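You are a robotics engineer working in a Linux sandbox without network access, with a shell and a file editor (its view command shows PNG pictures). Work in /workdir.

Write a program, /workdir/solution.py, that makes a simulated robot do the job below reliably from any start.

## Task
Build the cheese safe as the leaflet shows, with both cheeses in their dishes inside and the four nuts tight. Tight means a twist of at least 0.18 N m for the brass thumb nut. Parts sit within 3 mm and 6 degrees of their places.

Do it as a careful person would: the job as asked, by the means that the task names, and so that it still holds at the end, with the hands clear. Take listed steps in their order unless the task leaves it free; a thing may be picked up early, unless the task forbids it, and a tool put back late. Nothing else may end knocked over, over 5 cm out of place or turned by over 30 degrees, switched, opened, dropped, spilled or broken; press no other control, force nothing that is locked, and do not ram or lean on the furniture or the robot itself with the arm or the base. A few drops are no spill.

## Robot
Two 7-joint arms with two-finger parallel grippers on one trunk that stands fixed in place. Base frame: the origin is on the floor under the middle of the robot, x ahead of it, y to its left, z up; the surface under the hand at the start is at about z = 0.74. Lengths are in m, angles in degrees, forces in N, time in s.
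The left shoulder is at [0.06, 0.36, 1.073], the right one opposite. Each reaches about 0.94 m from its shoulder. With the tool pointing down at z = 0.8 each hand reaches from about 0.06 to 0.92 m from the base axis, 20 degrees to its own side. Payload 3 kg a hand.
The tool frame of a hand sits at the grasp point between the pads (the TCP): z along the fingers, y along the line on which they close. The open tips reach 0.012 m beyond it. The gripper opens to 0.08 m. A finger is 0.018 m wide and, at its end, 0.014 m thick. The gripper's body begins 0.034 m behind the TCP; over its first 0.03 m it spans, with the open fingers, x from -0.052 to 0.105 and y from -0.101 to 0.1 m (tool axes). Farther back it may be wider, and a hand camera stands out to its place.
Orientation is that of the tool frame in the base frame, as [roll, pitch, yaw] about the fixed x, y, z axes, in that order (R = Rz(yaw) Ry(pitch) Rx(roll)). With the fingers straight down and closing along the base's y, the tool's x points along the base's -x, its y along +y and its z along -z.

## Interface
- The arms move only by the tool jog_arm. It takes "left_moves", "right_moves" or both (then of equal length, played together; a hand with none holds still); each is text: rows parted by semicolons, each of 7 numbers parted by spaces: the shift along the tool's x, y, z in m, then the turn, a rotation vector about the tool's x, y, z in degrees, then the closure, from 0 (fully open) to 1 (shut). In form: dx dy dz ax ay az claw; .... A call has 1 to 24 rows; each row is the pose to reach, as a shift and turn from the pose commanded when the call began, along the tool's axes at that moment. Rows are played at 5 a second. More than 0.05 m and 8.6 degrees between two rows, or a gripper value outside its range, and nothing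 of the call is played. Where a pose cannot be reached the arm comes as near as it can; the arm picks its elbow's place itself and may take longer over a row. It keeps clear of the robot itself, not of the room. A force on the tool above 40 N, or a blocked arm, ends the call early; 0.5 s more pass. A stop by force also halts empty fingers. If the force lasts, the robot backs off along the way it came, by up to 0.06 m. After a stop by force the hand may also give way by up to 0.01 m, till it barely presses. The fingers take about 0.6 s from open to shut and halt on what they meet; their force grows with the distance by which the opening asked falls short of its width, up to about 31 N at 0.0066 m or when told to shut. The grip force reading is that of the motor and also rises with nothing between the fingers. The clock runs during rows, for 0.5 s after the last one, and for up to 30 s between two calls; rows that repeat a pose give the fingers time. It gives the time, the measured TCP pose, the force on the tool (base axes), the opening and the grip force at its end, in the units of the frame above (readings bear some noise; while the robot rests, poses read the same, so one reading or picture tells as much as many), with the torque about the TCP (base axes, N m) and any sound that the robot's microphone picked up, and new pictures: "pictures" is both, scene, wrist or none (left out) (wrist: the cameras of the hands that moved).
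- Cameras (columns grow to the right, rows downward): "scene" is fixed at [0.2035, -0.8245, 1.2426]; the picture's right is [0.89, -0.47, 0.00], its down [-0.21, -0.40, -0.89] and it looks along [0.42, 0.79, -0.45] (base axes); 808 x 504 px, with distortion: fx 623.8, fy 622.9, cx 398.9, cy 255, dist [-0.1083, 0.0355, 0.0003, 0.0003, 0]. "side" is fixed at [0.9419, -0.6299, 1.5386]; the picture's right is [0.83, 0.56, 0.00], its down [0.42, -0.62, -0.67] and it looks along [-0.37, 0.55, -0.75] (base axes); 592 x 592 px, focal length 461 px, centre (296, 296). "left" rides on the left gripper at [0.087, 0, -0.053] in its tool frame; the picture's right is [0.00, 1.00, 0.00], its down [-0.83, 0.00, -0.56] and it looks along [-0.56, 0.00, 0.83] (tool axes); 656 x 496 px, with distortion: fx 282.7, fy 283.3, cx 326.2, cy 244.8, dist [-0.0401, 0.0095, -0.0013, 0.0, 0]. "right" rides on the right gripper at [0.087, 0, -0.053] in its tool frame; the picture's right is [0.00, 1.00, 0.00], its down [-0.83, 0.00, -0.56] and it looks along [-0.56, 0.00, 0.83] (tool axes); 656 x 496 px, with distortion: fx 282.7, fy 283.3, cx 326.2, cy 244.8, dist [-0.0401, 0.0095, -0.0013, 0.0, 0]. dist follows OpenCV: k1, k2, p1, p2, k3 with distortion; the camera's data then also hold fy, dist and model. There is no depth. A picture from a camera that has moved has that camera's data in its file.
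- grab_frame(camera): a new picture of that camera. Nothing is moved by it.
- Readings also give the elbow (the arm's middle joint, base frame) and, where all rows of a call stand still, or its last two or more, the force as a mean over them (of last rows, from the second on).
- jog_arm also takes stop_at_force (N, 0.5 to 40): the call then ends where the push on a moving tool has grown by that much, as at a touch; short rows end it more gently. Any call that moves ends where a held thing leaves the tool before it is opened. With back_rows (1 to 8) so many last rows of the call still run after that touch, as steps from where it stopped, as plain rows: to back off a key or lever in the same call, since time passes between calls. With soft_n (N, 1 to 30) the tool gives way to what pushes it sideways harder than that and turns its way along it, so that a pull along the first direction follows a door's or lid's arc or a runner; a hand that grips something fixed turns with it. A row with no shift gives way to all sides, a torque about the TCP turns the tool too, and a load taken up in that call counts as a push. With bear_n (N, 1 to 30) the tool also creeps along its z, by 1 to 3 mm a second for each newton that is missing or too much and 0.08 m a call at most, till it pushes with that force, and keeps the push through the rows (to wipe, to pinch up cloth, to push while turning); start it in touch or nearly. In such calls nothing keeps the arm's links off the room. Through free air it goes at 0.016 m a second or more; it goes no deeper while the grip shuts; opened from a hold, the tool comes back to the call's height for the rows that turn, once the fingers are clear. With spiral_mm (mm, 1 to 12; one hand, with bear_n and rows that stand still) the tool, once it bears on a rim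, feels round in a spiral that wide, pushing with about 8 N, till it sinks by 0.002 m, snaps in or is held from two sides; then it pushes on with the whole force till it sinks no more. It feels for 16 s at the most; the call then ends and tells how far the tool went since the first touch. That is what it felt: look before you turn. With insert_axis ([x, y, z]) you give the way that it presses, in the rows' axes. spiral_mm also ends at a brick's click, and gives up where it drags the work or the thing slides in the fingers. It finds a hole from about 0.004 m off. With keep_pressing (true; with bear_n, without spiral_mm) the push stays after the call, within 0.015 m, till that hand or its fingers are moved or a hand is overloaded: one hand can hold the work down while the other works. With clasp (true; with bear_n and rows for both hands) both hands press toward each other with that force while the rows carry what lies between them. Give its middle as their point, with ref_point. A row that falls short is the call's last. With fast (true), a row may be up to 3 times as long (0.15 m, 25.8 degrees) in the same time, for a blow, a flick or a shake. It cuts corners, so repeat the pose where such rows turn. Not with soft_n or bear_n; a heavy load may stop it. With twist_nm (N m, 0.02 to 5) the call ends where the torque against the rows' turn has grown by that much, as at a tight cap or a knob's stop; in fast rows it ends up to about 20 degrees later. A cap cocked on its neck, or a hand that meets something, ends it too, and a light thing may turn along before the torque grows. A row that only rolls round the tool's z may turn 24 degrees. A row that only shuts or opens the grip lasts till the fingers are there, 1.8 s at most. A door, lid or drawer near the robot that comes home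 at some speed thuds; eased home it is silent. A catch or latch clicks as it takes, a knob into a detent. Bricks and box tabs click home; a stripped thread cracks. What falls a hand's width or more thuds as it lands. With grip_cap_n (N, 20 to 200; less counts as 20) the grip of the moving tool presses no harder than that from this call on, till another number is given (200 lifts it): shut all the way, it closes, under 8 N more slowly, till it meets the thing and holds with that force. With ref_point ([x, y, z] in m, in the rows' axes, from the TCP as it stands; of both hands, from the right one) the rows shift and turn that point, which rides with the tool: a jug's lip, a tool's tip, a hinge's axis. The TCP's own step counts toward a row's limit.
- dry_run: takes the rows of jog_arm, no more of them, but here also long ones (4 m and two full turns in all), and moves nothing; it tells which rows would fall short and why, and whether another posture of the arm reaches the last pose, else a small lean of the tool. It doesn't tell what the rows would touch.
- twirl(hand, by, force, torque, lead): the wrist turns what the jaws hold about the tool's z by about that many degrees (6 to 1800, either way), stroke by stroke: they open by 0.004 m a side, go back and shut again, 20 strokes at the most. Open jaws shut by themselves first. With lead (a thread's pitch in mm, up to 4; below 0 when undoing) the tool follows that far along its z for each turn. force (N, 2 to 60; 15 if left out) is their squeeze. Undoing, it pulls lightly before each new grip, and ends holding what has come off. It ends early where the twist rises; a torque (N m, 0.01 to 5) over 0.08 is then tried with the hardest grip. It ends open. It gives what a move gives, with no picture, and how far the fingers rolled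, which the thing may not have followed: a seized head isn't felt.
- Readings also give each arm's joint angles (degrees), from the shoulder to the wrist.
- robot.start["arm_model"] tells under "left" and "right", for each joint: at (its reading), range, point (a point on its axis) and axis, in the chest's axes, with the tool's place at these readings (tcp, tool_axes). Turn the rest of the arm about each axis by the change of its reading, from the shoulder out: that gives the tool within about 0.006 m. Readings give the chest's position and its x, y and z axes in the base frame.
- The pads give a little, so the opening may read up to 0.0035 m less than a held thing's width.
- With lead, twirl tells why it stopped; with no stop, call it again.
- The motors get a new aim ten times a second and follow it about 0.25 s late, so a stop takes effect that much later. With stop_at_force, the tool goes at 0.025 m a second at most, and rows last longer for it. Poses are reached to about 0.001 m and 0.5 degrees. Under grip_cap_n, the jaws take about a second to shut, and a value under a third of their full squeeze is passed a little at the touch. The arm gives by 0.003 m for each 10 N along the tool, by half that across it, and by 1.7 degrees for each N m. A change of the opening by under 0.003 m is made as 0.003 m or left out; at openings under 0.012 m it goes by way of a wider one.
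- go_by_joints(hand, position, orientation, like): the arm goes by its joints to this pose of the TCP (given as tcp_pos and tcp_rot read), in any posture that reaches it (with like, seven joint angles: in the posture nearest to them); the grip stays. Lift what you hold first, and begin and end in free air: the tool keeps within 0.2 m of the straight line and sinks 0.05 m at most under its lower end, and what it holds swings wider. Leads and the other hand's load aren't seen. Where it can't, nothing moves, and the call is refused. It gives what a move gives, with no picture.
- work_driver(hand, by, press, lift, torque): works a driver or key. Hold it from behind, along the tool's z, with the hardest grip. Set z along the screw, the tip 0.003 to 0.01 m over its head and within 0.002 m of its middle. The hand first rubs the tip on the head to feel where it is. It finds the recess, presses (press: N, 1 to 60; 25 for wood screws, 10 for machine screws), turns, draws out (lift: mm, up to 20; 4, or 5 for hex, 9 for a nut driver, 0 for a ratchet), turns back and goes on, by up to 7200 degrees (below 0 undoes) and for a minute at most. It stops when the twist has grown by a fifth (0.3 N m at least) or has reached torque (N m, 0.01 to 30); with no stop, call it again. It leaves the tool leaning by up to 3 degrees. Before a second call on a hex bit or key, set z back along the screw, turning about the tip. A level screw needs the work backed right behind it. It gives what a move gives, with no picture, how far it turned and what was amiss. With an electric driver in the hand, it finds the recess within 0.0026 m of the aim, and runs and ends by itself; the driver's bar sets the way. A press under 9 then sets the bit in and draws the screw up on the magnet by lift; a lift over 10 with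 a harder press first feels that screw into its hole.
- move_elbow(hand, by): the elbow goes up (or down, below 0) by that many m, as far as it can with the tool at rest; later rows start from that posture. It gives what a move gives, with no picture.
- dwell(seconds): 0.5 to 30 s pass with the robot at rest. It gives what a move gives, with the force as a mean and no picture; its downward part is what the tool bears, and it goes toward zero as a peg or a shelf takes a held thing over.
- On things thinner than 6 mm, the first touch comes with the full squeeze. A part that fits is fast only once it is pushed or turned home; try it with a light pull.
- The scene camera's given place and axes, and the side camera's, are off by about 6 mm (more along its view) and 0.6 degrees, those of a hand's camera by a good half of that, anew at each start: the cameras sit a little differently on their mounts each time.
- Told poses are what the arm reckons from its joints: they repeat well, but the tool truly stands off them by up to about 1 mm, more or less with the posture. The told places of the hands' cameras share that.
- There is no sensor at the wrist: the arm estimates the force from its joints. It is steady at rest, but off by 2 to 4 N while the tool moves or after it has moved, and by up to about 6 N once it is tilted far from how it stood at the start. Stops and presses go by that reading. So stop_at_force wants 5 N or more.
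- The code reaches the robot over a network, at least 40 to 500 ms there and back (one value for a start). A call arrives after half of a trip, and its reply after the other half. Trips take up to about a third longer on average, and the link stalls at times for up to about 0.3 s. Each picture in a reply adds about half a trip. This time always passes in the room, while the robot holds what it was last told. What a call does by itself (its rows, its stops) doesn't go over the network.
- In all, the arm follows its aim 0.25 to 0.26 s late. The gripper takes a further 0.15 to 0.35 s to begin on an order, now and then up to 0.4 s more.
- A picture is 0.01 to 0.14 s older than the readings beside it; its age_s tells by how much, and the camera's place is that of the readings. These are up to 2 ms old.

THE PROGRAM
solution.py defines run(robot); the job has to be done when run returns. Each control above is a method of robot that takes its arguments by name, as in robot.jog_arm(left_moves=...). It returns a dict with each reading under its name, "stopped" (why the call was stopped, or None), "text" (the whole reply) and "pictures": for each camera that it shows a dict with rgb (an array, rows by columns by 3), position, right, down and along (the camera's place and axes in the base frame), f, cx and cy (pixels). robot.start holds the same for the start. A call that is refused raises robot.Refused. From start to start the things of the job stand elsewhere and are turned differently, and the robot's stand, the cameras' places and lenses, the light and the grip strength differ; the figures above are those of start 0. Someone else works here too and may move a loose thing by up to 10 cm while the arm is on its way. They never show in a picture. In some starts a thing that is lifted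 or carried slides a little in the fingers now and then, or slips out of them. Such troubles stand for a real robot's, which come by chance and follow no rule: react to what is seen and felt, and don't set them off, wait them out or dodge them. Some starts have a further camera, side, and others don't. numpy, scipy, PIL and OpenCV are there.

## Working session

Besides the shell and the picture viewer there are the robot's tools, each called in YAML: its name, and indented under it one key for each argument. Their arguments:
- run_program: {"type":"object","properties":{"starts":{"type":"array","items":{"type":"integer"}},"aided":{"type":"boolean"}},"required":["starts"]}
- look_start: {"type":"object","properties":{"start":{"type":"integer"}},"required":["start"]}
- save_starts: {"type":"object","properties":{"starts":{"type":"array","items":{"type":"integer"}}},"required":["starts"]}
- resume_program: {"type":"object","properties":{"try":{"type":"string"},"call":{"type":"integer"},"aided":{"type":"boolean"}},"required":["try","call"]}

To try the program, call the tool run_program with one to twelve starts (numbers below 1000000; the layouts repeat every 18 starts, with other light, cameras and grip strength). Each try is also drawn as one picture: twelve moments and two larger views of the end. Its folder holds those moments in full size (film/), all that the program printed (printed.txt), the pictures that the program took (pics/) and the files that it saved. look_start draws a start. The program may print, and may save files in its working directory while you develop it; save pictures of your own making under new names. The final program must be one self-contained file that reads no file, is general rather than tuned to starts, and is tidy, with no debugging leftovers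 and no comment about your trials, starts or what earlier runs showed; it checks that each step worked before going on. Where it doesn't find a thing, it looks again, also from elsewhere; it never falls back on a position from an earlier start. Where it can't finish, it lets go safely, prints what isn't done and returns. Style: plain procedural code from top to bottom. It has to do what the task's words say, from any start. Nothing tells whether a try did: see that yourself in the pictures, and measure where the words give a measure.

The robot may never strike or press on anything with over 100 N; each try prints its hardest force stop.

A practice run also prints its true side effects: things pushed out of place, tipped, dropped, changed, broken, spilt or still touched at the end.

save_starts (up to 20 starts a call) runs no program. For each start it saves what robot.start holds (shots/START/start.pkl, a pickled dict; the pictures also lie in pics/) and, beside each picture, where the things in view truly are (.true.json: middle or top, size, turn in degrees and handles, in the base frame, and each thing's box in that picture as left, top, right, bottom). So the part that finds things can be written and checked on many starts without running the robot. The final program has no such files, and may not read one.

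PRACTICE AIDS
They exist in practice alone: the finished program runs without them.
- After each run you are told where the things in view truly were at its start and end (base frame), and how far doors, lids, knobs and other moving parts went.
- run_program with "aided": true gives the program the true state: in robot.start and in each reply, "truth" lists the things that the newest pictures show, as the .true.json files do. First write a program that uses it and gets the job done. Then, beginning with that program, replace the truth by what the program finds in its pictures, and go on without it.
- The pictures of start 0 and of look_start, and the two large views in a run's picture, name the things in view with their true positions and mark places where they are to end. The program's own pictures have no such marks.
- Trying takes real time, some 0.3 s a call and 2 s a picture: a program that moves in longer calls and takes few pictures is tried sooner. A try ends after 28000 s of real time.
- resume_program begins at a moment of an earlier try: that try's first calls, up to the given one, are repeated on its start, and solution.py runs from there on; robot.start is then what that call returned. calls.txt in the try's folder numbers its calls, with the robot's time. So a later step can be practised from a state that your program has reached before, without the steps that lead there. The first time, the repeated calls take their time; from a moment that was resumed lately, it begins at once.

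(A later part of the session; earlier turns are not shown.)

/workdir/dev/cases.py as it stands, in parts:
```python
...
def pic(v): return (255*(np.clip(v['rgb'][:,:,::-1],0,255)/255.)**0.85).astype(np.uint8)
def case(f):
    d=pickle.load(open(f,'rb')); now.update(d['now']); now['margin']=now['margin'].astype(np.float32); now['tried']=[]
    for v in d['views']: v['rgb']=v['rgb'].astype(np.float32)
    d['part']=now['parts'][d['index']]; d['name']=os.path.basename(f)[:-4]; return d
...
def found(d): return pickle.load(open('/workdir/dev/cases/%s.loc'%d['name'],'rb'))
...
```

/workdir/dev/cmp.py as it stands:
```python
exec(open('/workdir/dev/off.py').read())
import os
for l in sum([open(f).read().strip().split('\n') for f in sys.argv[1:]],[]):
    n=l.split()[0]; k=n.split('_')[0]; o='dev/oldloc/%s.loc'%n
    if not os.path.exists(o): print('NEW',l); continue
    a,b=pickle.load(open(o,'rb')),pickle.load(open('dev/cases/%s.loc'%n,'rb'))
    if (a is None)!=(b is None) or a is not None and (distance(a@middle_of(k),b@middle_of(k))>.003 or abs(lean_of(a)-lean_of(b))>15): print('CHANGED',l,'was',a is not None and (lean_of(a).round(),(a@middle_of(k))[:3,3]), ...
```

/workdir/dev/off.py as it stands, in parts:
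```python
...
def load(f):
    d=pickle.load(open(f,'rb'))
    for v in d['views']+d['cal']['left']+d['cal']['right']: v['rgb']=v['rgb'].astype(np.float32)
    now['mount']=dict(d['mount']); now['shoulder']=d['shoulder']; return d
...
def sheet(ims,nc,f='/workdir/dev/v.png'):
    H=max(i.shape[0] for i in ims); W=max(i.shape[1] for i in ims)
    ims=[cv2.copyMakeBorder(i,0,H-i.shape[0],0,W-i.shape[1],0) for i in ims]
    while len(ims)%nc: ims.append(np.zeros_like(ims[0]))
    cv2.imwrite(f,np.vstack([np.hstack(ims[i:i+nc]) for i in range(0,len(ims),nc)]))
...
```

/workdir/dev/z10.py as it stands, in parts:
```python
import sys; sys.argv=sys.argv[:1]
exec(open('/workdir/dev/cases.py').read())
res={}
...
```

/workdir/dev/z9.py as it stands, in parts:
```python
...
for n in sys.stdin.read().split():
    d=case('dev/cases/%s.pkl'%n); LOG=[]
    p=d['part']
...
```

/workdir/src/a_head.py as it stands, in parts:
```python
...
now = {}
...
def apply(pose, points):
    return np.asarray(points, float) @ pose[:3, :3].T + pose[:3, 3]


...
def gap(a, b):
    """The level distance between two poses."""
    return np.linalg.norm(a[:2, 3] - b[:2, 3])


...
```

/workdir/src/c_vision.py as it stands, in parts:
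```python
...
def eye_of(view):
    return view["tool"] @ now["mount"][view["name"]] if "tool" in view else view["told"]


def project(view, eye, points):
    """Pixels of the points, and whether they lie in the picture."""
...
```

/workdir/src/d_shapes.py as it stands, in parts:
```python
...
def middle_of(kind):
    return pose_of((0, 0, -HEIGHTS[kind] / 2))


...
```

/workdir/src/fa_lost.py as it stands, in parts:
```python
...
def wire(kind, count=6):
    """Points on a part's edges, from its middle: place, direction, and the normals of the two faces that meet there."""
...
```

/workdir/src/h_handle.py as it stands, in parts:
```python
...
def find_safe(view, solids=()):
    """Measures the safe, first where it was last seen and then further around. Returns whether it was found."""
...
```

run_program:
  starts: [600,601,602,603,604,605,606,607,608]

```text
start 600: the program ran to its end; ended at 1929 s after 535 calls; force stops 0; side effects: none; picture: runs/035_start600/film.png
truly, at the start (base frame, m): cheese safe base middle [0.723, 0.225, 0.813], turned -89.0 degrees; corner post middle [0.619, 0.593, 0.802], turned -95.0 degrees; corner post middle [0.614, 0.535, 0.802], turned -95.0 degrees; corner post middle [0.609, 0.477, 0.802], turned -5.0 degrees; corner post middle [0.604, 0.419, 0.802], turned 85.0 degrees; gauze panel middle [0.709, 0.492, 0.798], turned -101.0 degrees; gauze panel middle [0.756, 0.483, 0.798], turned -101.0 degrees; gauze panel middle [0.803, 0.473, 0.798], turned -101.0 degrees; back board middle [0.85, 0.464, 0.798], turned -101.0 degrees; small cured cheese middle [0.492, -0.275, 0.759], turned 16.0 degrees; small cured cheese middle [0.576, 0.067, 0.759], turned -141.0 degrees; cheese safe roof middle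 [0.76, -0.203, 0.758], turned -85.0 degrees; brass thumb nut middle [0.655, -0.39, 0.748], turned -24.0 degrees; brass thumb nut middle [0.615, -0.217, 0.748], turned -55.0 degrees; brass thumb nut middle [0.78, 0.089, 0.748], turned 140.0 degrees; brass thumb nut middle [0.752, 0.036, 0.748], turned -96.0 degrees
truly, at the end (base frame, m): cheese safe base middle [0.506, 0.105, 0.813], turned -89.0 degrees; corner post middle [0.586, 0.188, 0.812], turned -179.0 degrees; corner post middle [0.422, 0.185, 0.812], turned -90.0 degrees; corner post middle [0.425, 0.02, 0.812], turned -3.0 degrees; corner post middle [0.589, 0.023, 0.812], turned 92.0 degrees; gauze panel middle [0.508, 0.022, 0.814], turned 1.0 degrees; gauze panel middle [0.504, 0.186, 0.814], turned 1.0 degrees; gauze panel middle [0.587, 0.106, 0.814], turned -89.0 degrees; back board middle [0.424, 0.102, 0.814], turned -89.0 degrees; small cured cheese middle [0.507, 0.072, 0.783], turned -43.0 degrees; small cured cheese middle [0.507, 0.138, 0.783], turned -141.0 degrees; cheese safe roof middle [0.506, 0.103, 0.88], turned -89.0 degrees; brass thumb nut middle [0.425, 0.021, 0.88], turned -25.0 degrees; brass thumb nut middle [0.589, 0.024, 0.88], turned -58.0 degrees; brass thumb nut middle [0.586, 0.188, 0.88], turned 77.0 degrees; brass thumb nut middle [0.422, 0.185, 0.88], turned -142.0 degrees
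The cheese safe is built.
[27] ease cheese lean 0 -> 0 cost 1.3
[42] ease nut lean 0 -> 0 cost 5.5
[150] SLIP post 4.8s [array([ 554. ,  302.7, 1019.6])]
[153] find_again post [ 554.2  303.2 1024.5]
[167]   -> True [556.2 428.5 753.2] lean 90 []
[167] ease post lean 90 None
[167] drag post ('left', 'tilt 0', array([-76.2,  41.5]))
[174] find_again post [488.5 518.7 753. ]
[181]   -> True [481.8 468.9 752.8] lean 90 []
[181] ease post lean 90 -> 0 cost 9.4
[207] SLIP post 1.4s [array([478.2, 450.7, 864.5])]
[210] grasp failed post
[210] find_again post [478.9 450.6 840. ]
[217]   -> True [478.  451.4 790.1] lean 0 []
[241] SLIP post 1.6s [array([617.9, 593.6, 877.3])]
[244] grasp failed post
END t=1929 calls 535 views 105 cpu 81

start 601: the program ran to its end; ended at 1476 s after 388 calls; force stops 0; side effects: none; picture: runs/035_start601/film.png
truly, at the start (base frame, m): cheese safe base middle [0.564, 0.104, 0.813], turned 172.0 degrees; corner post middle [0.432, 0.473, 0.802], turned -75.0 degrees; corner post middle [0.446, 0.417, 0.802], turned -75.0 degrees; corner post middle [0.461, 0.361, 0.802], turned 15.0 degrees; corner post middle [0.476, 0.305, 0.802], turned 105.0 degrees; gauze panel middle [0.597, 0.356, 0.798], turned -88.0 degrees; gauze panel middle [0.645, 0.357, 0.798], turned -88.0 degrees; gauze panel middle [0.693, 0.359, 0.798], turned -88.0 degrees; back board middle [0.741, 0.361, 0.798], turned -88.0 degrees; small cured cheese middle [0.624, -0.383, 0.759], turned -29.0 degrees; small cured cheese middle [0.37, -0.183, 0.759], turned -86.0 degrees; cheese safe roof middle [0.67, -0.197, 0.758], turned -81.0 degrees; brass thumb nut middle [0.451, -0.365, 0.748], turned -176.0 degrees; brass thumb nut middle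 [0.407, -0.264, 0.748], turned -87.0 degrees; brass thumb nut middle [0.475, -0.072, 0.748], turned 129.0 degrees; brass thumb nut middle [0.864, 0.29, 0.748], turned -99.0 degrees
truly, at the end (base frame, m): cheese safe base middle [0.505, 0.104, 0.813], turned 172.0 degrees; corner post middle [0.599, 0.174, 0.812], turned 172.0 degrees; corner post middle [0.436, 0.198, 0.812], turned -98.0 degrees; corner post middle [0.413, 0.035, 0.812], turned -8.0 degrees; corner post middle [0.575, 0.011, 0.812], turned 80.0 degrees; gauze panel middle [0.495, 0.023, 0.814], turned -8.0 degrees; gauze panel middle [0.587, 0.092, 0.814], turned -98.0 degrees; gauze panel middle [0.425, 0.117, 0.814], turned -98.0 degrees; back board middle [0.517, 0.185, 0.814], turned -8.0 degrees; small cured cheese middle [0.538, 0.1, 0.783], turned -7.0 degrees; small cured cheese middle [0.472, 0.109, 0.783], turned 16.0 degrees; cheese safe roof middle [0.506, 0.104, 0.88], turned -8.0 degrees; brass thumb nut middle [0.575, 0.011, 0.88], turned -169.0 degrees; brass thumb nut middle [0.412, 0.035, 0.88], turned -51.0 degrees; brass thumb nut middle [0.598, 0.174, 0.88], turned 103.0 degrees; brass thumb nut middle [0.435, 0.197, 0.88], turned 173.0 degrees
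The cheese safe is built.
[228]   insert roof False [ 0.4 -0.4 24.5] [-2.5 -0.9 -2.9]
[274]   insert nut False [0.4 0.6 6.7] [-2.5 -1.   0.8]
[281] jog_arm STOPPED stopped in row 2 (right hand): it sank and bears again, or is held from two sides; the commanded pose is now the measured one
[333]   insert nut False [ 0.4 -0.   7.1] [0.3 1.3 0.5]
END t=1476 calls 388 views 76 cpu 44

start 602: the program ran to its end; ended at 1452 s after 391 calls; force stops 0; side effects: none; picture: runs/035_start602/film.png
truly, at the start (base frame, m): cheese safe base middle [0.411, 0.037, 0.813], turned 110.0 degrees; corner post middle [0.442, 0.409, 0.802], turned -90.0 degrees; corner post middle [0.442, 0.351, 0.802], turned -90.0 degrees; corner post middle [0.441, 0.293, 0.802], turned 0.0 degrees; corner post middle [0.441, 0.235, 0.802], turned 90.0 degrees; gauze panel middle [0.633, 0.308, 0.798], turned -118.0 degrees; gauze panel middle [0.676, 0.286, 0.798], turned -118.0 degrees; gauze panel middle [0.718, 0.264, 0.798], turned -118.0 degrees; back board middle [0.761, 0.242, 0.798], turned -118.0 degrees; small cured cheese middle [0.684, 0.071, 0.759], turned -109.0 degrees; small cured cheese middle [0.467, -0.361, 0.759], turned 70.0 degrees; cheese safe roof middle [0.659, -0.282, 0.758], turned -100.0 degrees; brass thumb nut middle [0.64, -0.449, 0.748], turned 22.0 degrees; brass thumb nut middle [0.358, -0.157, 0.748], turned -41.0 degrees; brass thumb nut middle [0.728, -0.126, 0.748], turned -31.0 degrees; brass thumb nut middle [0.635, -0.027, 0.748], turned -93.0 degrees
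truly, at the end (base frame, m): cheese safe base middle [0.412, 0.037, 0.813], turned 110.0 degrees; corner post middle [0.307, 0.086, 0.812], turned -71.0 degrees; corner post middle [0.461, 0.141, 0.812], turned -160.0 degrees; corner post middle [0.362, -0.068, 0.812], turned 19.0 degrees; corner post middle [0.517, -0.012, 0.812], turned 109.0 degrees; gauze panel middle [0.385, 0.113, 0.814], turned -160.0 degrees; gauze panel middle [0.44, -0.039, 0.814], turned -160.0 degrees; gauze panel middle [0.336, 0.009, 0.814], turned -70.0 degrees; back board middle [0.489, 0.065, 0.814], turned -70.0 degrees; small cured cheese middle [0.423, 0.008, 0.783], turned -95.0 degrees; small cured cheese middle [0.401, 0.067, 0.783], turned 61.0 degrees; cheese safe roof middle [0.413, 0.036, 0.88], turned -70.0 degrees; brass thumb nut middle [0.362, -0.068, 0.88], turned 58.0 degrees; brass thumb nut middle [0.462, 0.142, 0.88], turned -79.0 degrees; brass thumb nut middle [0.517, -0.013, 0.88], turned -18.0 degrees; brass thumb nut middle [0.307, 0.086, 0.88], turned -151.0 degrees
The cheese safe is built.
[47] find_again cheese [683.1  72.  778. ]
[54]   -> True [616.7  62.6 758.4] lean 1 []
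[123] not sits post
[127] not sits post
[276]   insert nut False [ 0.3 -0.4  7.3] [ 0.7 -0.6 -1. ]
END t=1452 calls 391 views 81 cpu 70

start 603: the program ran to its end; ended at 1640 s after 458 calls; force stops 0; side effects: none; picture: runs/035_start603/film.png
truly, at the start (base frame, m): cheese safe base middle [0.637, 0.106, 0.813], turned -75.0 degrees; corner post middle [0.425, 0.414, 0.802], turned -85.0 degrees; corner post middle [0.429, 0.357, 0.802], turned -85.0 degrees; corner post middle [0.434, 0.299, 0.802], turned 5.0 degrees; corner post middle [0.439, 0.241, 0.802], turned 95.0 degrees; gauze panel middle [0.636, 0.346, 0.798], turned -87.0 degrees; gauze panel middle [0.684, 0.348, 0.798], turned -87.0 degrees; gauze panel middle [0.732, 0.351, 0.798], turned -87.0 degrees; back board middle [0.78, 0.353, 0.798], turned -87.0 degrees; small cured cheese middle [0.443, 0.128, 0.759], turned -105.0 degrees; small cured cheese middle [0.689, -0.321, 0.759], turned 135.0 degrees; cheese safe roof middle [0.723, -0.147, 0.758], turned -91.0 degrees; brass thumb nut middle [0.423, -0.282, 0.748], turned -151.0 degrees; brass thumb nut middle [0.415, -0.017, 0.748], turned 33.0 degrees; brass thumb nut middle [0.797, 0.065, 0.748], turned -175.0 degrees; brass thumb nut middle [0.844, 0.358, 0.748], turned -55.0 degrees
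truly, at the end (base frame, m): cheese safe base middle [0.553, 0.071, 0.813], turned -76.0 degrees; corner post middle [0.612, 0.17, 0.812], turned -167.0 degrees; corner post middle [0.453, 0.13, 0.812], turned -77.0 degrees; corner post middle [0.493, -0.029, 0.812], turned 14.0 degrees; corner post middle [0.652, 0.012, 0.812], turned 105.0 degrees; gauze panel middle [0.573, -0.008, 0.814], turned -166.0 degrees; gauze panel middle [0.533, 0.15, 0.814], turned 14.0 degrees; gauze panel middle [0.474, 0.051, 0.814], turned -76.0 degrees; back board middle [0.632, 0.091, 0.814], turned -76.0 degrees; small cured cheese middle [0.546, 0.103, 0.783], turned -61.0 degrees; small cured cheese middle [0.561, 0.04, 0.783], turned 72.0 degrees; cheese safe roof middle [0.553, 0.07, 0.88], turned -76.0 degrees; brass thumb nut middle [0.493, -0.029, 0.88], turned -96.0 degrees; brass thumb nut middle [0.612, 0.171, 0.88], turned 34.0 degrees; brass thumb nut middle [0.453, 0.13, 0.88], turned 114.0 degrees; brass thumb nut middle [0.652, 0.012, 0.88], turned -165.0 degrees
The cheese safe is built.
[29] ease cheese lean 0 -> 0 cost 2.2
[57] ease nut lean 0 -> 0 cost 4.7
[72] find_again nut [ 380.4 -151.2  760.6]
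[79]   -> True [ 380.4 -151.   746.3] lean 1 []
[79] ease nut lean 1 -> 0 cost 4.9
[107] SLIP cheese 5.7s [array([ 627.6, -121.3, 1021.2])]
[110] find_again cheese [ 627.3 -121.2 1034.8]
[119]   -> True [ 642.2 -168.9  768.5] lean 1 []
[370] SLIP nut 2.4s [array([ 380. , -149.2,  790.8])]
[373] grasp failed nut
[373] find_again nut [ 380.3 -148.5  756. ]
[380]   -> True [ 379.7 -148.9  747.2] lean 1 []
END t=1640 calls 458 views 88 cpu 87

start 604: the program ran to its end; ended at 1587 s after 448 calls; force stops 0; side effects: none; picture: runs/035_start604/film.png
truly, at the start (base frame, m): cheese safe base middle [0.683, -0.02, 0.813], turned -94.0 degrees; corner post middle [0.541, 0.367, 0.802], turned -75.0 degrees; corner post middle [0.557, 0.312, 0.802], turned -75.0 degrees; corner post middle [0.572, 0.256, 0.802], turned 15.0 degrees; corner post middle [0.587, 0.2, 0.802], turned 105.0 degrees; gauze panel middle [0.745, 0.29, 0.798], turned -111.0 degrees; gauze panel middle [0.789, 0.273, 0.798], turned -111.0 degrees; gauze panel middle [0.834, 0.255, 0.798], turned -111.0 degrees; back board middle [0.879, 0.238, 0.798], turned -111.0 degrees; small cured cheese middle [0.472, -0.055, 0.759], turned 163.0 degrees; small cured cheese middle [0.551, -0.267, 0.759], turned 9.0 degrees; cheese safe roof middle [0.753, -0.285, 0.758], turned -85.0 degrees; brass thumb nut middle [0.615, -0.478, 0.748], turned 168.0 degrees; brass thumb nut middle [0.801, -0.462, 0.748], turned -121.0 degrees; brass thumb nut middle [0.9, -0.173, 0.748], turned 30.0 degrees; brass thumb nut middle [0.844, -0.127, 0.748], turned -50.0 degrees
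truly, at the end (base frame, m): cheese safe base middle [0.565, 0.037, 0.813], turned -94.0 degrees; corner post middle [0.641, -0.051, 0.812], turned 86.0 degrees; corner post middle [0.489, 0.124, 0.812], turned -94.0 degrees; corner post middle [0.477, -0.04, 0.812], turned -5.0 degrees; corner post middle [0.652, 0.113, 0.812], turned 177.0 degrees; gauze panel middle [0.56, -0.046, 0.814], turned -4.0 degrees; gauze panel middle [0.57, 0.118, 0.814], turned -4.0 degrees; gauze panel middle [0.646, 0.032, 0.814], turned -94.0 degrees; back board middle [0.484, 0.042, 0.814], turned -94.0 degrees; small cured cheese middle [0.567, 0.07, 0.783], turned 173.0 degrees; small cured cheese middle [0.562, 0.005, 0.783], turned -55.0 degrees; cheese safe roof middle [0.565, 0.036, 0.88], turned -94.0 degrees; brass thumb nut middle [0.477, -0.039, 0.88], turned 165.0 degrees; brass thumb nut middle [0.488, 0.124, 0.88], turned -105.0 degrees; brass thumb nut middle [0.652, 0.113, 0.88], turned -104.0 degrees; brass thumb nut middle [0.641, -0.05, 0.88], turned -29.0 degrees
The cheese safe is built.
[26] ease cheese lean 0 -> 0 cost 1.8
[53] ease nut lean 0 -> 0 cost 8.1
[162] SLIP post 1.6s [array([540.8, 367.5, 877.4])]
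[165] grasp failed post
[165] find_again post [540.6 367.3 852. ]
[172]   -> True [541.5 367.7 801.1] lean 0 []
[220]   insert panel False [ 0.2 -0.4  3. ] [0.6 1.7 1.7]
[228]   insert panel False [ 0.6 -0.   4.1] [0.5 1.2 2.1]
[236]   insert panel False [ 0.5 -0.1  4.4] [2.9 1.2 1. ]
END t=1587 calls 448 views 85 cpu 51

start 605: the program ran to its end; ended at 1620 s after 406 calls; force stops 0; side effects: none; picture: runs/035_start605/film.png
truly, at the start (base frame, m): cheese safe base middle [0.486, 0.017, 0.813], turned -108.0 degrees; corner post middle [0.421, 0.378, 0.802], turned -63.0 degrees; corner post middle [0.447, 0.327, 0.802], turned -63.0 degrees; corner post middle [0.474, 0.275, 0.802], turned 27.0 degrees; corner post middle [0.5, 0.223, 0.802], turned 117.0 degrees; gauze panel middle [0.659, 0.272, 0.798], turned -98.0 degrees; gauze panel middle [0.707, 0.265, 0.798], turned -98.0 degrees; gauze panel middle [0.754, 0.258, 0.798], turned -98.0 degrees; back board middle [0.802, 0.251, 0.798], turned -98.0 degrees; small cured cheese middle [0.8, 0.033, 0.759], turned 5.0 degrees; small cured cheese middle [0.486, -0.249, 0.759], turned 84.0 degrees; cheese safe roof middle [0.672, -0.358, 0.758], turned -88.0 degrees; brass thumb nut middle [0.418, -0.178, 0.748], turned -75.0 degrees; brass thumb nut middle [0.682, -0.146, 0.748], turned 121.0 degrees; brass thumb nut middle [0.688, 0.048, 0.748], turned 117.0 degrees; brass thumb nut middle [0.721, -0.086, 0.748], turned 118.0 degrees
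truly, at the end (base frame, m): cheese safe base middle [0.482, 0.011, 0.813], turned -110.0 degrees; corner post middle [0.531, -0.094, 0.812], turned 70.0 degrees; corner post middle [0.434, 0.117, 0.812], turned -110.0 degrees; corner post middle [0.377, -0.038, 0.812], turned -20.0 degrees; corner post middle [0.588, 0.06, 0.812], turned 160.0 degrees; gauze panel middle [0.455, -0.066, 0.814], turned -20.0 degrees; gauze panel middle [0.511, 0.088, 0.814], turned -20.0 degrees; gauze panel middle [0.559, -0.016, 0.814], turned -110.0 degrees; back board middle [0.406, 0.038, 0.814], turned -110.0 degrees; small cured cheese middle [0.472, -0.018, 0.783], turned -74.0 degrees; small cured cheese middle [0.493, 0.042, 0.783], turned 96.0 degrees; cheese safe roof middle [0.483, 0.011, 0.88], turned -110.0 degrees; brass thumb nut middle [0.434, 0.117, 0.88], turned -76.0 degrees; brass thumb nut middle [0.531, -0.094, 0.88], turned 95.0 degrees; brass thumb nut middle [0.588, 0.06, 0.88], turned 142.0 degrees; brass thumb nut middle [0.377, -0.037, 0.88], turned 81.0 degrees
The cheese safe is built.
[106] SLIP post 1.4s [array([447.8, 327.4, 877.5])]
[109] grasp failed post
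[109] find_again post [447.8 327.2 852. ]
[116]   -> True [448.1 326.7 801.5] lean 0 []
[278]   insert nut False [ 0.6 -0.5  6.5] [ 1.1 -0.7  0.6]
[328] SLIP nut 1.6s [array([ 681.8, -146.4,  785. ])]
[331] grasp failed nut
[331] find_again nut [ 682.2 -146.6  756. ]
[338]   -> True [ 681.5 -145.2  746.5] lean 0 []
END t=1620 calls 406 views 80 cpu 52

start 606: the program ran to its end; ended at 1427 s after 376 calls; force stops 0; side effects: none; picture: runs/035_start606/film.png
truly, at the start (base frame, m): cheese safe base middle [0.587, 0.098, 0.813], turned -5.0 degrees; corner post middle [0.57, 0.434, 0.802], turned -87.0 degrees; corner post middle [0.573, 0.376, 0.802], turned -87.0 degrees; corner post middle [0.575, 0.318, 0.802], turned 3.0 degrees; corner post middle [0.578, 0.26, 0.802], turned 93.0 degrees; gauze panel middle [0.695, 0.345, 0.798], turned -73.0 degrees; gauze panel middle [0.74, 0.359, 0.798], turned -73.0 degrees; gauze panel middle [0.786, 0.373, 0.798], turned -73.0 degrees; back board middle [0.832, 0.387, 0.798], turned -73.0 degrees; small cured cheese middle [0.554, -0.173, 0.759], turned 90.0 degrees; small cured cheese middle [0.572, -0.34, 0.759], turned 51.0 degrees; cheese safe roof middle [0.765, -0.17, 0.758], turned -92.0 degrees; brass thumb nut middle [0.459, -0.113, 0.748], turned 123.0 degrees; brass thumb nut middle [0.455, -0.183, 0.748], turned 73.0 degrees; brass thumb nut middle [0.838, 0.132, 0.748], turned -66.0 degrees; brass thumb nut middle [0.58, -0.109, 0.748], turned -178.0 degrees
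truly, at the end (base frame, m): cheese safe base middle [0.524, 0.08, 0.813], turned -6.0 degrees; corner post middle [0.614, 0.153, 0.812], turned 174.0 degrees; corner post middle [0.451, 0.17, 0.812], turned -95.0 degrees; corner post middle [0.434, 0.006, 0.812], turned -6.0 degrees; corner post middle [0.597, -0.011, 0.812], turned 83.0 degrees; gauze panel middle [0.517, -0.002, 0.814], turned -6.0 degrees; gauze panel middle [0.606, 0.071, 0.814], turned -96.0 degrees; gauze panel middle [0.443, 0.088, 0.814], turned -96.0 degrees; back board middle [0.533, 0.161, 0.814], turned -6.0 degrees; small cured cheese middle [0.493, 0.084, 0.783], turned -156.0 degrees; small cured cheese middle [0.558, 0.076, 0.783], turned 75.0 degrees; cheese safe roof middle [0.525, 0.079, 0.88], turned -6.0 degrees; brass thumb nut middle [0.615, 0.152, 0.88], turned 130.0 degrees; brass thumb nut middle [0.434, 0.007, 0.88], turned 52.0 degrees; brass thumb nut middle [0.452, 0.17, 0.88], turned -169.0 degrees; brass thumb nut middle [0.597, -0.011, 0.88], turned 163.0 degrees
The cheese safe is built.
[321]   insert nut False [-0.1  0.2  6.7] [-0.9 -0.6  0.3]
END t=1427 calls 376 views 73 cpu 43

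start 607: the program ran to its end; ended at 1700 s after 427 calls; force stops 0; side effects: none; picture: runs/035_start607/film.png
truly, at the start (base frame, m): cheese safe base middle [0.614, -0.045, 0.813], turned -82.0 degrees; corner post middle [0.466, 0.309, 0.802], turned -67.0 degrees; corner post middle [0.489, 0.256, 0.802], turned -67.0 degrees; corner post middle [0.512, 0.203, 0.802], turned 23.0 degrees; corner post middle [0.534, 0.149, 0.802], turned 113.0 degrees; gauze panel middle [0.657, 0.273, 0.798], turned -93.0 degrees; gauze panel middle [0.705, 0.271, 0.798], turned -93.0 degrees; gauze panel middle [0.753, 0.268, 0.798], turned -93.0 degrees; back board middle [0.801, 0.266, 0.798], turned -93.0 degrees; small cured cheese middle [0.425, -0.067, 0.759], turned 44.0 degrees; small cured cheese middle [0.436, -0.255, 0.759], turned -109.0 degrees; cheese safe roof middle [0.621, -0.283, 0.758], turned -87.0 degrees; brass thumb nut middle [0.46, -0.425, 0.748], turned 92.0 degrees; brass thumb nut middle [0.387, -0.35, 0.748], turned -33.0 degrees; brass thumb nut middle [0.799, -0.158, 0.748], turned 16.0 degrees; brass thumb nut middle [0.783, 0.015, 0.748], turned -98.0 degrees
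truly, at the end (base frame, m): cheese safe base middle [0.532, -0.048, 0.813], turned -86.0 degrees; corner post middle [0.62, -0.125, 0.812], turned 94.0 degrees; corner post middle [0.455, -0.136, 0.812], turned 4.0 degrees; corner post middle [0.444, 0.028, 0.812], turned -84.0 degrees; corner post middle [0.608, 0.039, 0.812], turned -176.0 degrees; gauze panel middle [0.538, -0.13, 0.814], turned -176.0 degrees; gauze panel middle [0.526, 0.033, 0.814], turned 4.0 degrees; gauze panel middle [0.451, -0.053, 0.814], turned -86.0 degrees; back board middle [0.614, -0.042, 0.814], turned -86.0 degrees; small cured cheese middle [0.535, -0.078, 0.783], turned 48.0 degrees; small cured cheese middle [0.529, -0.015, 0.783], turned -149.0 degrees; cheese safe roof middle [0.532, -0.049, 0.88], turned -86.0 degrees; brass thumb nut middle [0.456, -0.135, 0.88], turned 125.0 degrees; brass thumb nut middle [0.619, -0.124, 0.88], turned -14.0 degrees; brass thumb nut middle [0.444, 0.028, 0.88], turned 39.0 degrees; brass thumb nut middle [0.608, 0.04, 0.88], turned -174.0 degrees
Not done: tightening 1 of the nuts
[26] ease cheese lean 0 -> 0 cost 1.9
[245]   insert roof False [ 0.8  0.3 23.7] [-0.1  0.9  1.5]
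[252] jog_arm STOPPED stopped in row 2 (right hand): it sank and bears again, or is held from two sides; the commanded pose is now the measured one
[344]   insert nut False [ 0.6 -0.3  6.1] [-1.9  0.   1.9]
END t=1700 calls 427 views 80 cpu 49

start 608: the program ran to its end; ended at 1675 s after 437 calls; force stops 0; side effects: none; picture: runs/035_start608/film.png
truly, at the start (base frame, m): cheese safe base middle [0.682, -0.042, 0.813], turned -6.0 degrees; corner post middle [0.433, 0.31, 0.802], turned -78.0 degrees; corner post middle [0.445, 0.254, 0.802], turned -78.0 degrees; corner post middle [0.457, 0.197, 0.802], turned 12.0 degrees; corner post middle [0.47, 0.14, 0.802], turned 102.0 degrees; gauze panel middle [0.603, 0.304, 0.798], turned -101.0 degrees; gauze panel middle [0.65, 0.295, 0.798], turned -101.0 degrees; gauze panel middle [0.697, 0.286, 0.798], turned -101.0 degrees; back board middle [0.744, 0.276, 0.798], turned -101.0 degrees; small cured cheese middle [0.302, -0.236, 0.759], turned 129.0 degrees; small cured cheese middle [0.403, -0.1, 0.759], turned -15.0 degrees; cheese safe roof middle [0.683, -0.272, 0.758], turned -89.0 degrees; brass thumb nut middle [0.526, -0.533, 0.748], turned -129.0 degrees; brass thumb nut middle [0.445, -0.252, 0.748], turned 9.0 degrees; brass thumb nut middle [0.821, 0.252, 0.748], turned -120.0 degrees; brass thumb nut middle [0.518, -0.005, 0.748], turned 12.0 degrees
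truly, at the end (base frame, m): cheese safe base middle [0.602, -0.004, 0.813], turned -5.0 degrees; corner post middle [0.678, -0.093, 0.812], turned 85.0 degrees; corner post middle [0.528, 0.084, 0.812], turned -95.0 degrees; corner post middle [0.513, -0.079, 0.812], turned -5.0 degrees; corner post middle [0.691, 0.07, 0.812], turned 176.0 degrees; gauze panel middle [0.597, -0.086, 0.814], turned -5.0 degrees; gauze panel middle [0.684, -0.012, 0.814], turned -95.0 degrees; gauze panel middle [0.521, 0.002, 0.814], turned -95.0 degrees; back board middle [0.61, 0.077, 0.814], turned -5.0 degrees; small cured cheese middle [0.635, -0.008, 0.783], turned -116.0 degrees; small cured cheese middle [0.569, -0.004, 0.783], turned -16.0 degrees; cheese safe roof middle [0.601, -0.005, 0.88], turned 176.0 degrees; brass thumb nut middle [0.677, -0.093, 0.88], turned -107.0 degrees; brass thumb nut middle [0.513, -0.079, 0.88], turned 1.0 degrees; brass thumb nut middle [0.527, 0.084, 0.88], turned 121.0 degrees; brass thumb nut middle [0.691, 0.07, 0.88], turned -15.0 degrees
The cheese safe is built.
[26] ease nut lean 0 -> 0 cost 4.2
[70] SLIP cheese 8.6s [array([571.1,  -1.5, 824.2])]
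[70]   insert cheese False [-0.9 -0.2 36.2] [ 0.  -1.2 -0.2]
[73] find_again cheese [570.8  -1.6 837.9]
[80]   -> True [571.2  -3.7 782.4] lean 1 []
[130]   insert post False [ 0.1 -0.1  4.1] [-3.3 -2.4  0.8]
[251] find_again roof [ 683.4 -271.8  749. ]
[258]   -> True [ 612.6 -244.9  744.3] lean 0 []
[288]   insert nut False [ 0.1 -0.4  7.3] [-0.8  0.7 -1.2]
[295] jog_arm STOPPED stopped in row 2 (right hand): it sank and bears again, or is held from two sides; the commanded pose is now the measured one
[366] SLIP nut 2.2s [array([821.2, 251.7, 786.3])]
[369] grasp failed nut
[369] find_again nut [820.9 251.4 756. ]
[376]   -> True [820.5 253.  747.8] lean 2 []
END t=1675 calls 437 views 88 cpu 78
```

```bash
cd /workdir; sed -n '/CHECKPOINT tighten/,$p' runs/035_start607/log.txt | grep -v "fit find_safe\|fit standing\|fit in_hand\|plan nut" | cut -c1-200 | tail -50; python3 dev/cmp.py dev/loc_a.txt dev/loc_b.txt | cut -c1-170
```

```text
[354]    fit sits/nut_outline share 0.86 d [-0.3 -0.1 -0.6] rot [ 0.  0. -0.] at [444.6  23.1 893.7]
[354] CHECKPOINT tighten nut t=1144
[357] twirl ['fingers rolled: 1050.0', 'strokes: 7']
[358] twirl ['fingers rolled: 890.0', 'strokes: 6']
[359] twirl stop: the twist at the wrist rose to the torque asked for {'fingers rolled': 249.0}
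[359] twirl ['fingers rolled: 249.0', 'strokes: 4']
[363]    fit tighten/nut_outline share 0.81 d [0.  0.  0.1] rot [ 0.  0. -0.] at [443.8  23.4 887.2]
[363] tighten nut FAILED
[363] CHECKPOINT tighten nut t=1313
[366] twirl stop: the twist at the wrist rose to the torque asked for {'fingers rolled': 145.0}
[366] twirl ['fingers rolled: 145.0', 'strokes: 5']
[370]    fit tighten/nut_outline share 0.73 d [-0.1 -0.1  0.1] rot [0. 0. 0.] at [ 462.4 -138.9  888.1]
[370] tighten nut FAILED
[370] CHECKPOINT tighten nut t=1355
[373] twirl stop: the twist at the wrist rose to the torque asked for {'fingers rolled': 180.0}
[373] twirl ['fingers rolled: 180.0', 'strokes: 5']
[377]    fit tighten/nut_outline share 0.65 d [-0.1 -0.   0.8] rot [ 0.  0. -0.] at [ 459.8 -138.8  887.8]
[377] tighten nut FAILED
[377] CHECKPOINT tighten nut t=1398
[380] twirl stop: the twist at the wrist rose to the torque asked for {'fingers rolled': 186.0}
[380] twirl ['fingers rolled: 186.0', 'strokes: 5']
[384]    fit tighten/nut_outline share 0.65 d [-0.1 -0.   0.4] rot [ 0.  0. -0.] at [ 458.3 -138.8  888.4]
[384] tighten nut FAILED
[384] CHECKPOINT tighten nut t=1440
[387] twirl stop: the twist at the wrist rose to the torque asked for {'fingers rolled': 411.0}
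[387] twirl ['fingers rolled: 411.0', 'strokes: 10']
[391]    fit tighten/nut_outline share 0.81 d [ 0.1  0.  -0.6] rot [0. 0. 0.] at [ 454.3 -139.5  887.5]
[391] tighten nut FAILED
[391] CHECKPOINT tighten nut t=1522
[394] twirl stop: the twist at the wrist rose to the torque asked for {'fingers rolled': 54.0}
[394] twirl ['fingers rolled: 54.0', 'strokes: 2']
[398]    fit tighten/nut_outline share 0.70 d [ 0.2  0.3 -0.1] rot [0. 0. 0.] at [ 455.  -139.4  887.9]
[398] tighten nut FAILED
[398] CHECKPOINT tighten nut t=1548
[401] twirl stop: the twist at the wrist rose to the torque asked for {'fingers rolled': 11.0}
[401] twirl ['fingers rolled: 11.0', 'strokes: 2']
[405]    fit tighten/nut_outline share 0.79 d [-0.2  0.   0.2] rot [0. 0. 0.] at [ 618.7 -125.5  887.4]
[405] CHECKPOINT tighten nut t=1569
[408] twirl stop: the twist at the wrist rose to the torque asked for {'fingers rolled': 352.0}
[408] twirl ['fingers rolled: 352.0', 'strokes: 10']
[412]    fit tighten/nut_outline share 0.84 d [-0.1  0.1  0.1] rot [0. 0. 0.] at [607.5  37.7 887.2]
[412] tighten nut FAILED
[412] CHECKPOINT tighten nut t=1650
[415] twirl stop: the twist at the wrist rose to the torque asked for {'fingers rolled': 11.0}
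[415] twirl ['fingers rolled: 11.0', 'strokes: 2']
[419]    fit tighten/nut_outline share 0.82 d [-0.1 -0.2 -0.1] rot [ 0.  0. -0.] at [608.5  38.3 887.1]
[419] CHECKPOINT tighten nut t=1672
[422] twirl stop: the twist at the wrist rose to the torque asked for {'fingers rolled': 39.0}
[422] twirl ['fingers rolled: 39.0', 'strokes: 2']
[426]    fit tighten/nut_outline share 0.82 d [0.1 0.1 1. ] rot [0. 0. 0.] at [444.8  27.6 887.2]
CHANGED cheese_502_054 35s [0.83 0.84] lean 1 z 19 was (np.float64(40.0), array([ 0.7614, -0.1197,  0.7722])) [ 0.4416 -0.3076  0.7587]
CHANGED cheese_512_059 29s [0.69 0.69] lean 1 z 19 was False [ 0.4553 -0.2642  0.7587]
CHANGED nut_504_313 38s [0.82 0.82] lean 4 z 12 was (np.float64(90.0), array([ 0.54  , -0.2362,  0.7531])) [ 0.7363 -0.4254  0.7521]
NEW nut_510_329 5s [1.03] lean 1 z 8
NEW nut_510_368 6s [0.93] lean 1 z 7
NEW nut_510_405 35s [0.   0.98] lean 1 z 166
NEW nut_511_431 36s [0.   0.91] lean 179 z 140
NEW nut_511_453 35s [0.68 0.56] lean 92 z 13
NEW nut_511_476 5s [1.01] lean 1 z 8
NEW nut_511_525 6s [0.97] lean 1 z 8
NEW nut_511_561 6s [1.] lean 1 z 8
NEW nut_513_702 6s [0.98] lean 1 z 7
NEW nut_513_721 6s [1.02] lean 2 z 7
NEW nut_513_758 6s [1.05] lean 1 z 7
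NEW nut_515_495 6s [0.93] lean 2 z 7
NEW nut_515_536 6s [1.02] lean 2 z 7
NEW roof_510_292 5s [1.06] lean 0 z 4
NEW roof_511_393 31s [0.87 0.86] lean 0 z 5
NEW roof_513_650 5s [1.04] lean 0 z 3
NEW roof_515_462 29s [0.   0.93] lean 38 z 65
CHANGED board_213_167 49s [0.68 0.73] lean 90 z 40 was (np.float64(0.0), array([0.8237, 0.1942, 0.7974])) [0.5374 0.0402 0.7798]
CHANGED board_400_224 21s [0.64 0.66] lean 42 z 48 was (np.float64(6.0), array([0.8337, 0.3082, 0.7975])) [0.9743 0.4353 0.7884]
CHANGED board_402_210 23s [0.19 0.66] lean 12 z 79 was (np.float64(93.0), array([0.7911, 0.4849, 0.7911])) [0.818  0.4726 0.8191]
CHANGED board_405_233 25s [0.68 0.68] lean 23 z 59 was (np.float64(0.0), array([0.7804, 0.354 , 0.7965])) [0.7929 0.3593 0.7992]
NEW board_510_203 37s [0.8  0.75] lean 6 z 58
NEW board_512_383 22s [0.01 0.8 ] lean 66 z 21
NEW board_512_396 2s [0.98] lean 67 z 21
NEW board_515_277 23s [0.08 0.69] lean 51 z 40
CHANGED panel_209_219 21s [0.43 0.59] None was (np.float64(0.0), array([0.4204, 0.0266, 0.8138])) False
NEW panel_511_335 3s [1.] lean 6 z 59
NEW panel_513_268 22s [0.   0.97] lean 61 z 54
NEW panel_513_290 3s [0.98] lean 60 z 54
NEW panel_513_307 3s [1.04] lean 60 z 53
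NEW panel_513_325 3s [1.01] lean 60 z 54
NEW panel_513_342 3s [0.98] lean 60 z 54
NEW panel_513_358 3s [1.03] lean 61 z 53
NEW panel_513_375 3s [1.] lean 64 z 54
NEW panel_513_393 21s [0.   1.05] lean 70 z 53
NEW panel_513_409 3s [1.] lean 69 z 53
NEW panel_513_423 3s [1.03] lean 68 z 53
NEW panel_513_439 3s [0.98] lean 64 z 53
NEW panel_513_456 4s [0.91] lean 65 z 53
NEW panel_513_539 19s [0.   0.96] lean 31 z 128
NEW panel_513_568 20s [0.   0.97] lean 99 z 43
NEW panel_513_586 2s [0.98] lean 83 z 42
NEW panel_514_427 2s [1.04] lean 4 z 58
NEW panel_514_447 2s [1.03] lean 1 z 58
NEW panel_514_483 19s [0.   0.99] lean 75 z 18
NEW panel_514_511 20s [0.   1.01] lean 67 z 28
NEW panel_515_329 21s [0.   1.02] lean 0 z 108
NEW panel_515_373 21s [0.   0.95] lean 49 z 116
NEW panel_515_420 23s [0.   1.02] lean 34 z 126
CHANGED post_199_087 22s [0.   0.65] lean 87 z 58 was (np.float64(0.0), array([ 0.7752, -0.2784,  0.8018])) [ 0.5624 -0.2131  0.798 ]
CHANGED post_404_172 24s [0.   0.87] lean 90 z 11 was (np.float64(0.0), array([ 0.3633, -0.0675,  0.8122])) [0.6163 0.1617 0.7506]
NEW post_510_117 3s [1.04] lean 0 z 61
NEW post_511_141 21s [0.   1.02] lean 90 z 12
NEW post_511_163 3s [1.08] lean 90 z 12
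NEW post_511_209 3s [0.95] lean 90 z 12
NEW post_512_126 3s [1.07] lean 0 z 62
NEW post_512_212 22s [0. 1.] lean 90 z 39
NEW post_512_237 2s [1.] lean 90 z 12
NEW post_512_278 2s [0.89] lean 90 z 11
NEW post_512_321 2s [0.92] lean 90 z 11
NEW post_513_125 2s [1.06] lean 0 z 61
NEW post_513_178 3s [1.02] lean 0 z 62
NEW post_513_196 3s [0.98] lean 0 z 61
NEW post_514_157 22s [0.   1.09] lean 69 z 31
NEW post_514_181 2s [1.1] lean 90 z 11
NEW post_514_225 3s [1.1] lean 90 z 11
NEW post_514_288 3s [1.08] lean 0 z 61
NEW post_514_329 25s [0.   1.04] lean 0 z 112
NEW post_514_365 3s [1.08] lean 0 z 61
NEW post_515_126 23s [0.   1.01] lean 110 z 28
NEW post_515_157 2s [1.08] lean 90 z 10
NEW post_515_236 3s [1.07] lean 0 z 61
```

```bash
cd /workdir && export OMP_NUM_THREADS=1 && cat > dev/z11.py <<'E'
import sys; names=sys.argv[1:]; sys.argv=sys.argv[:1]
exec(open('/workdir/dev/cases.py').read())
TRUE = {'cheese': 'cured', 'post': 'post', 'panel': 'gauze', 'board': 'board', 'roof': 'roof', 'nut': 'nut'}
ims=[]
for n in names:
    d=case('dev/cases/%s.pkl'%n); p=d['part']; k=p['kind']
    if gap(p['pose'],now['base'])<0.15: find_safe(d['views'][-1])
    old,new=pickle.load(open('dev/oldloc/%s.loc'%n,'rb')),found(d)
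    print(n,'last',p['pose'][:3,3].round(3),[(np.round(t['centre'],3),t['tilt']) for t in d['truth'] or [] if TRUE[k] in t['name'] and np.linalg.norm(t['centre'][:2]-p['pose'][:2,3])<0.2])
    for v in d['views']:
        im=pic(v)
        for q,col in ((old,(255,0,0)),(new,(0,0,255))):
            if q is not None:
                for u in project(v,eye_of(v),apply(q@middle_of(k),wire(k,25)[:,:3]))[0]: cv2.circle(im,tuple(u.round().astype(int).tolist()),1,col,-1)
        cv2.putText(im,n,(5,20),0,.7,(255,255,255),2); ims.append(cv2.resize(im,None,fx=.75,fy=.75,interpolation=cv2.INTER_AREA))
sheet(ims,3)
E
python3 dev/z11.py board_213_167 board_400_224 board_402_210 board_405_233
```

```text
board_213_167 last [0.823 0.195 0.955] []
board_400_224 last [0.813 0.283 1.028] [(array([0.834, 0.308, 0.798]), 6)]
board_402_210 last [0.807 0.429 1.029] [(array([0.85 , 0.464, 0.798]), 0)]
board_405_233 last [0.779 0.353 0.845] [(array([0.78 , 0.354, 0.798]), 0)]
```

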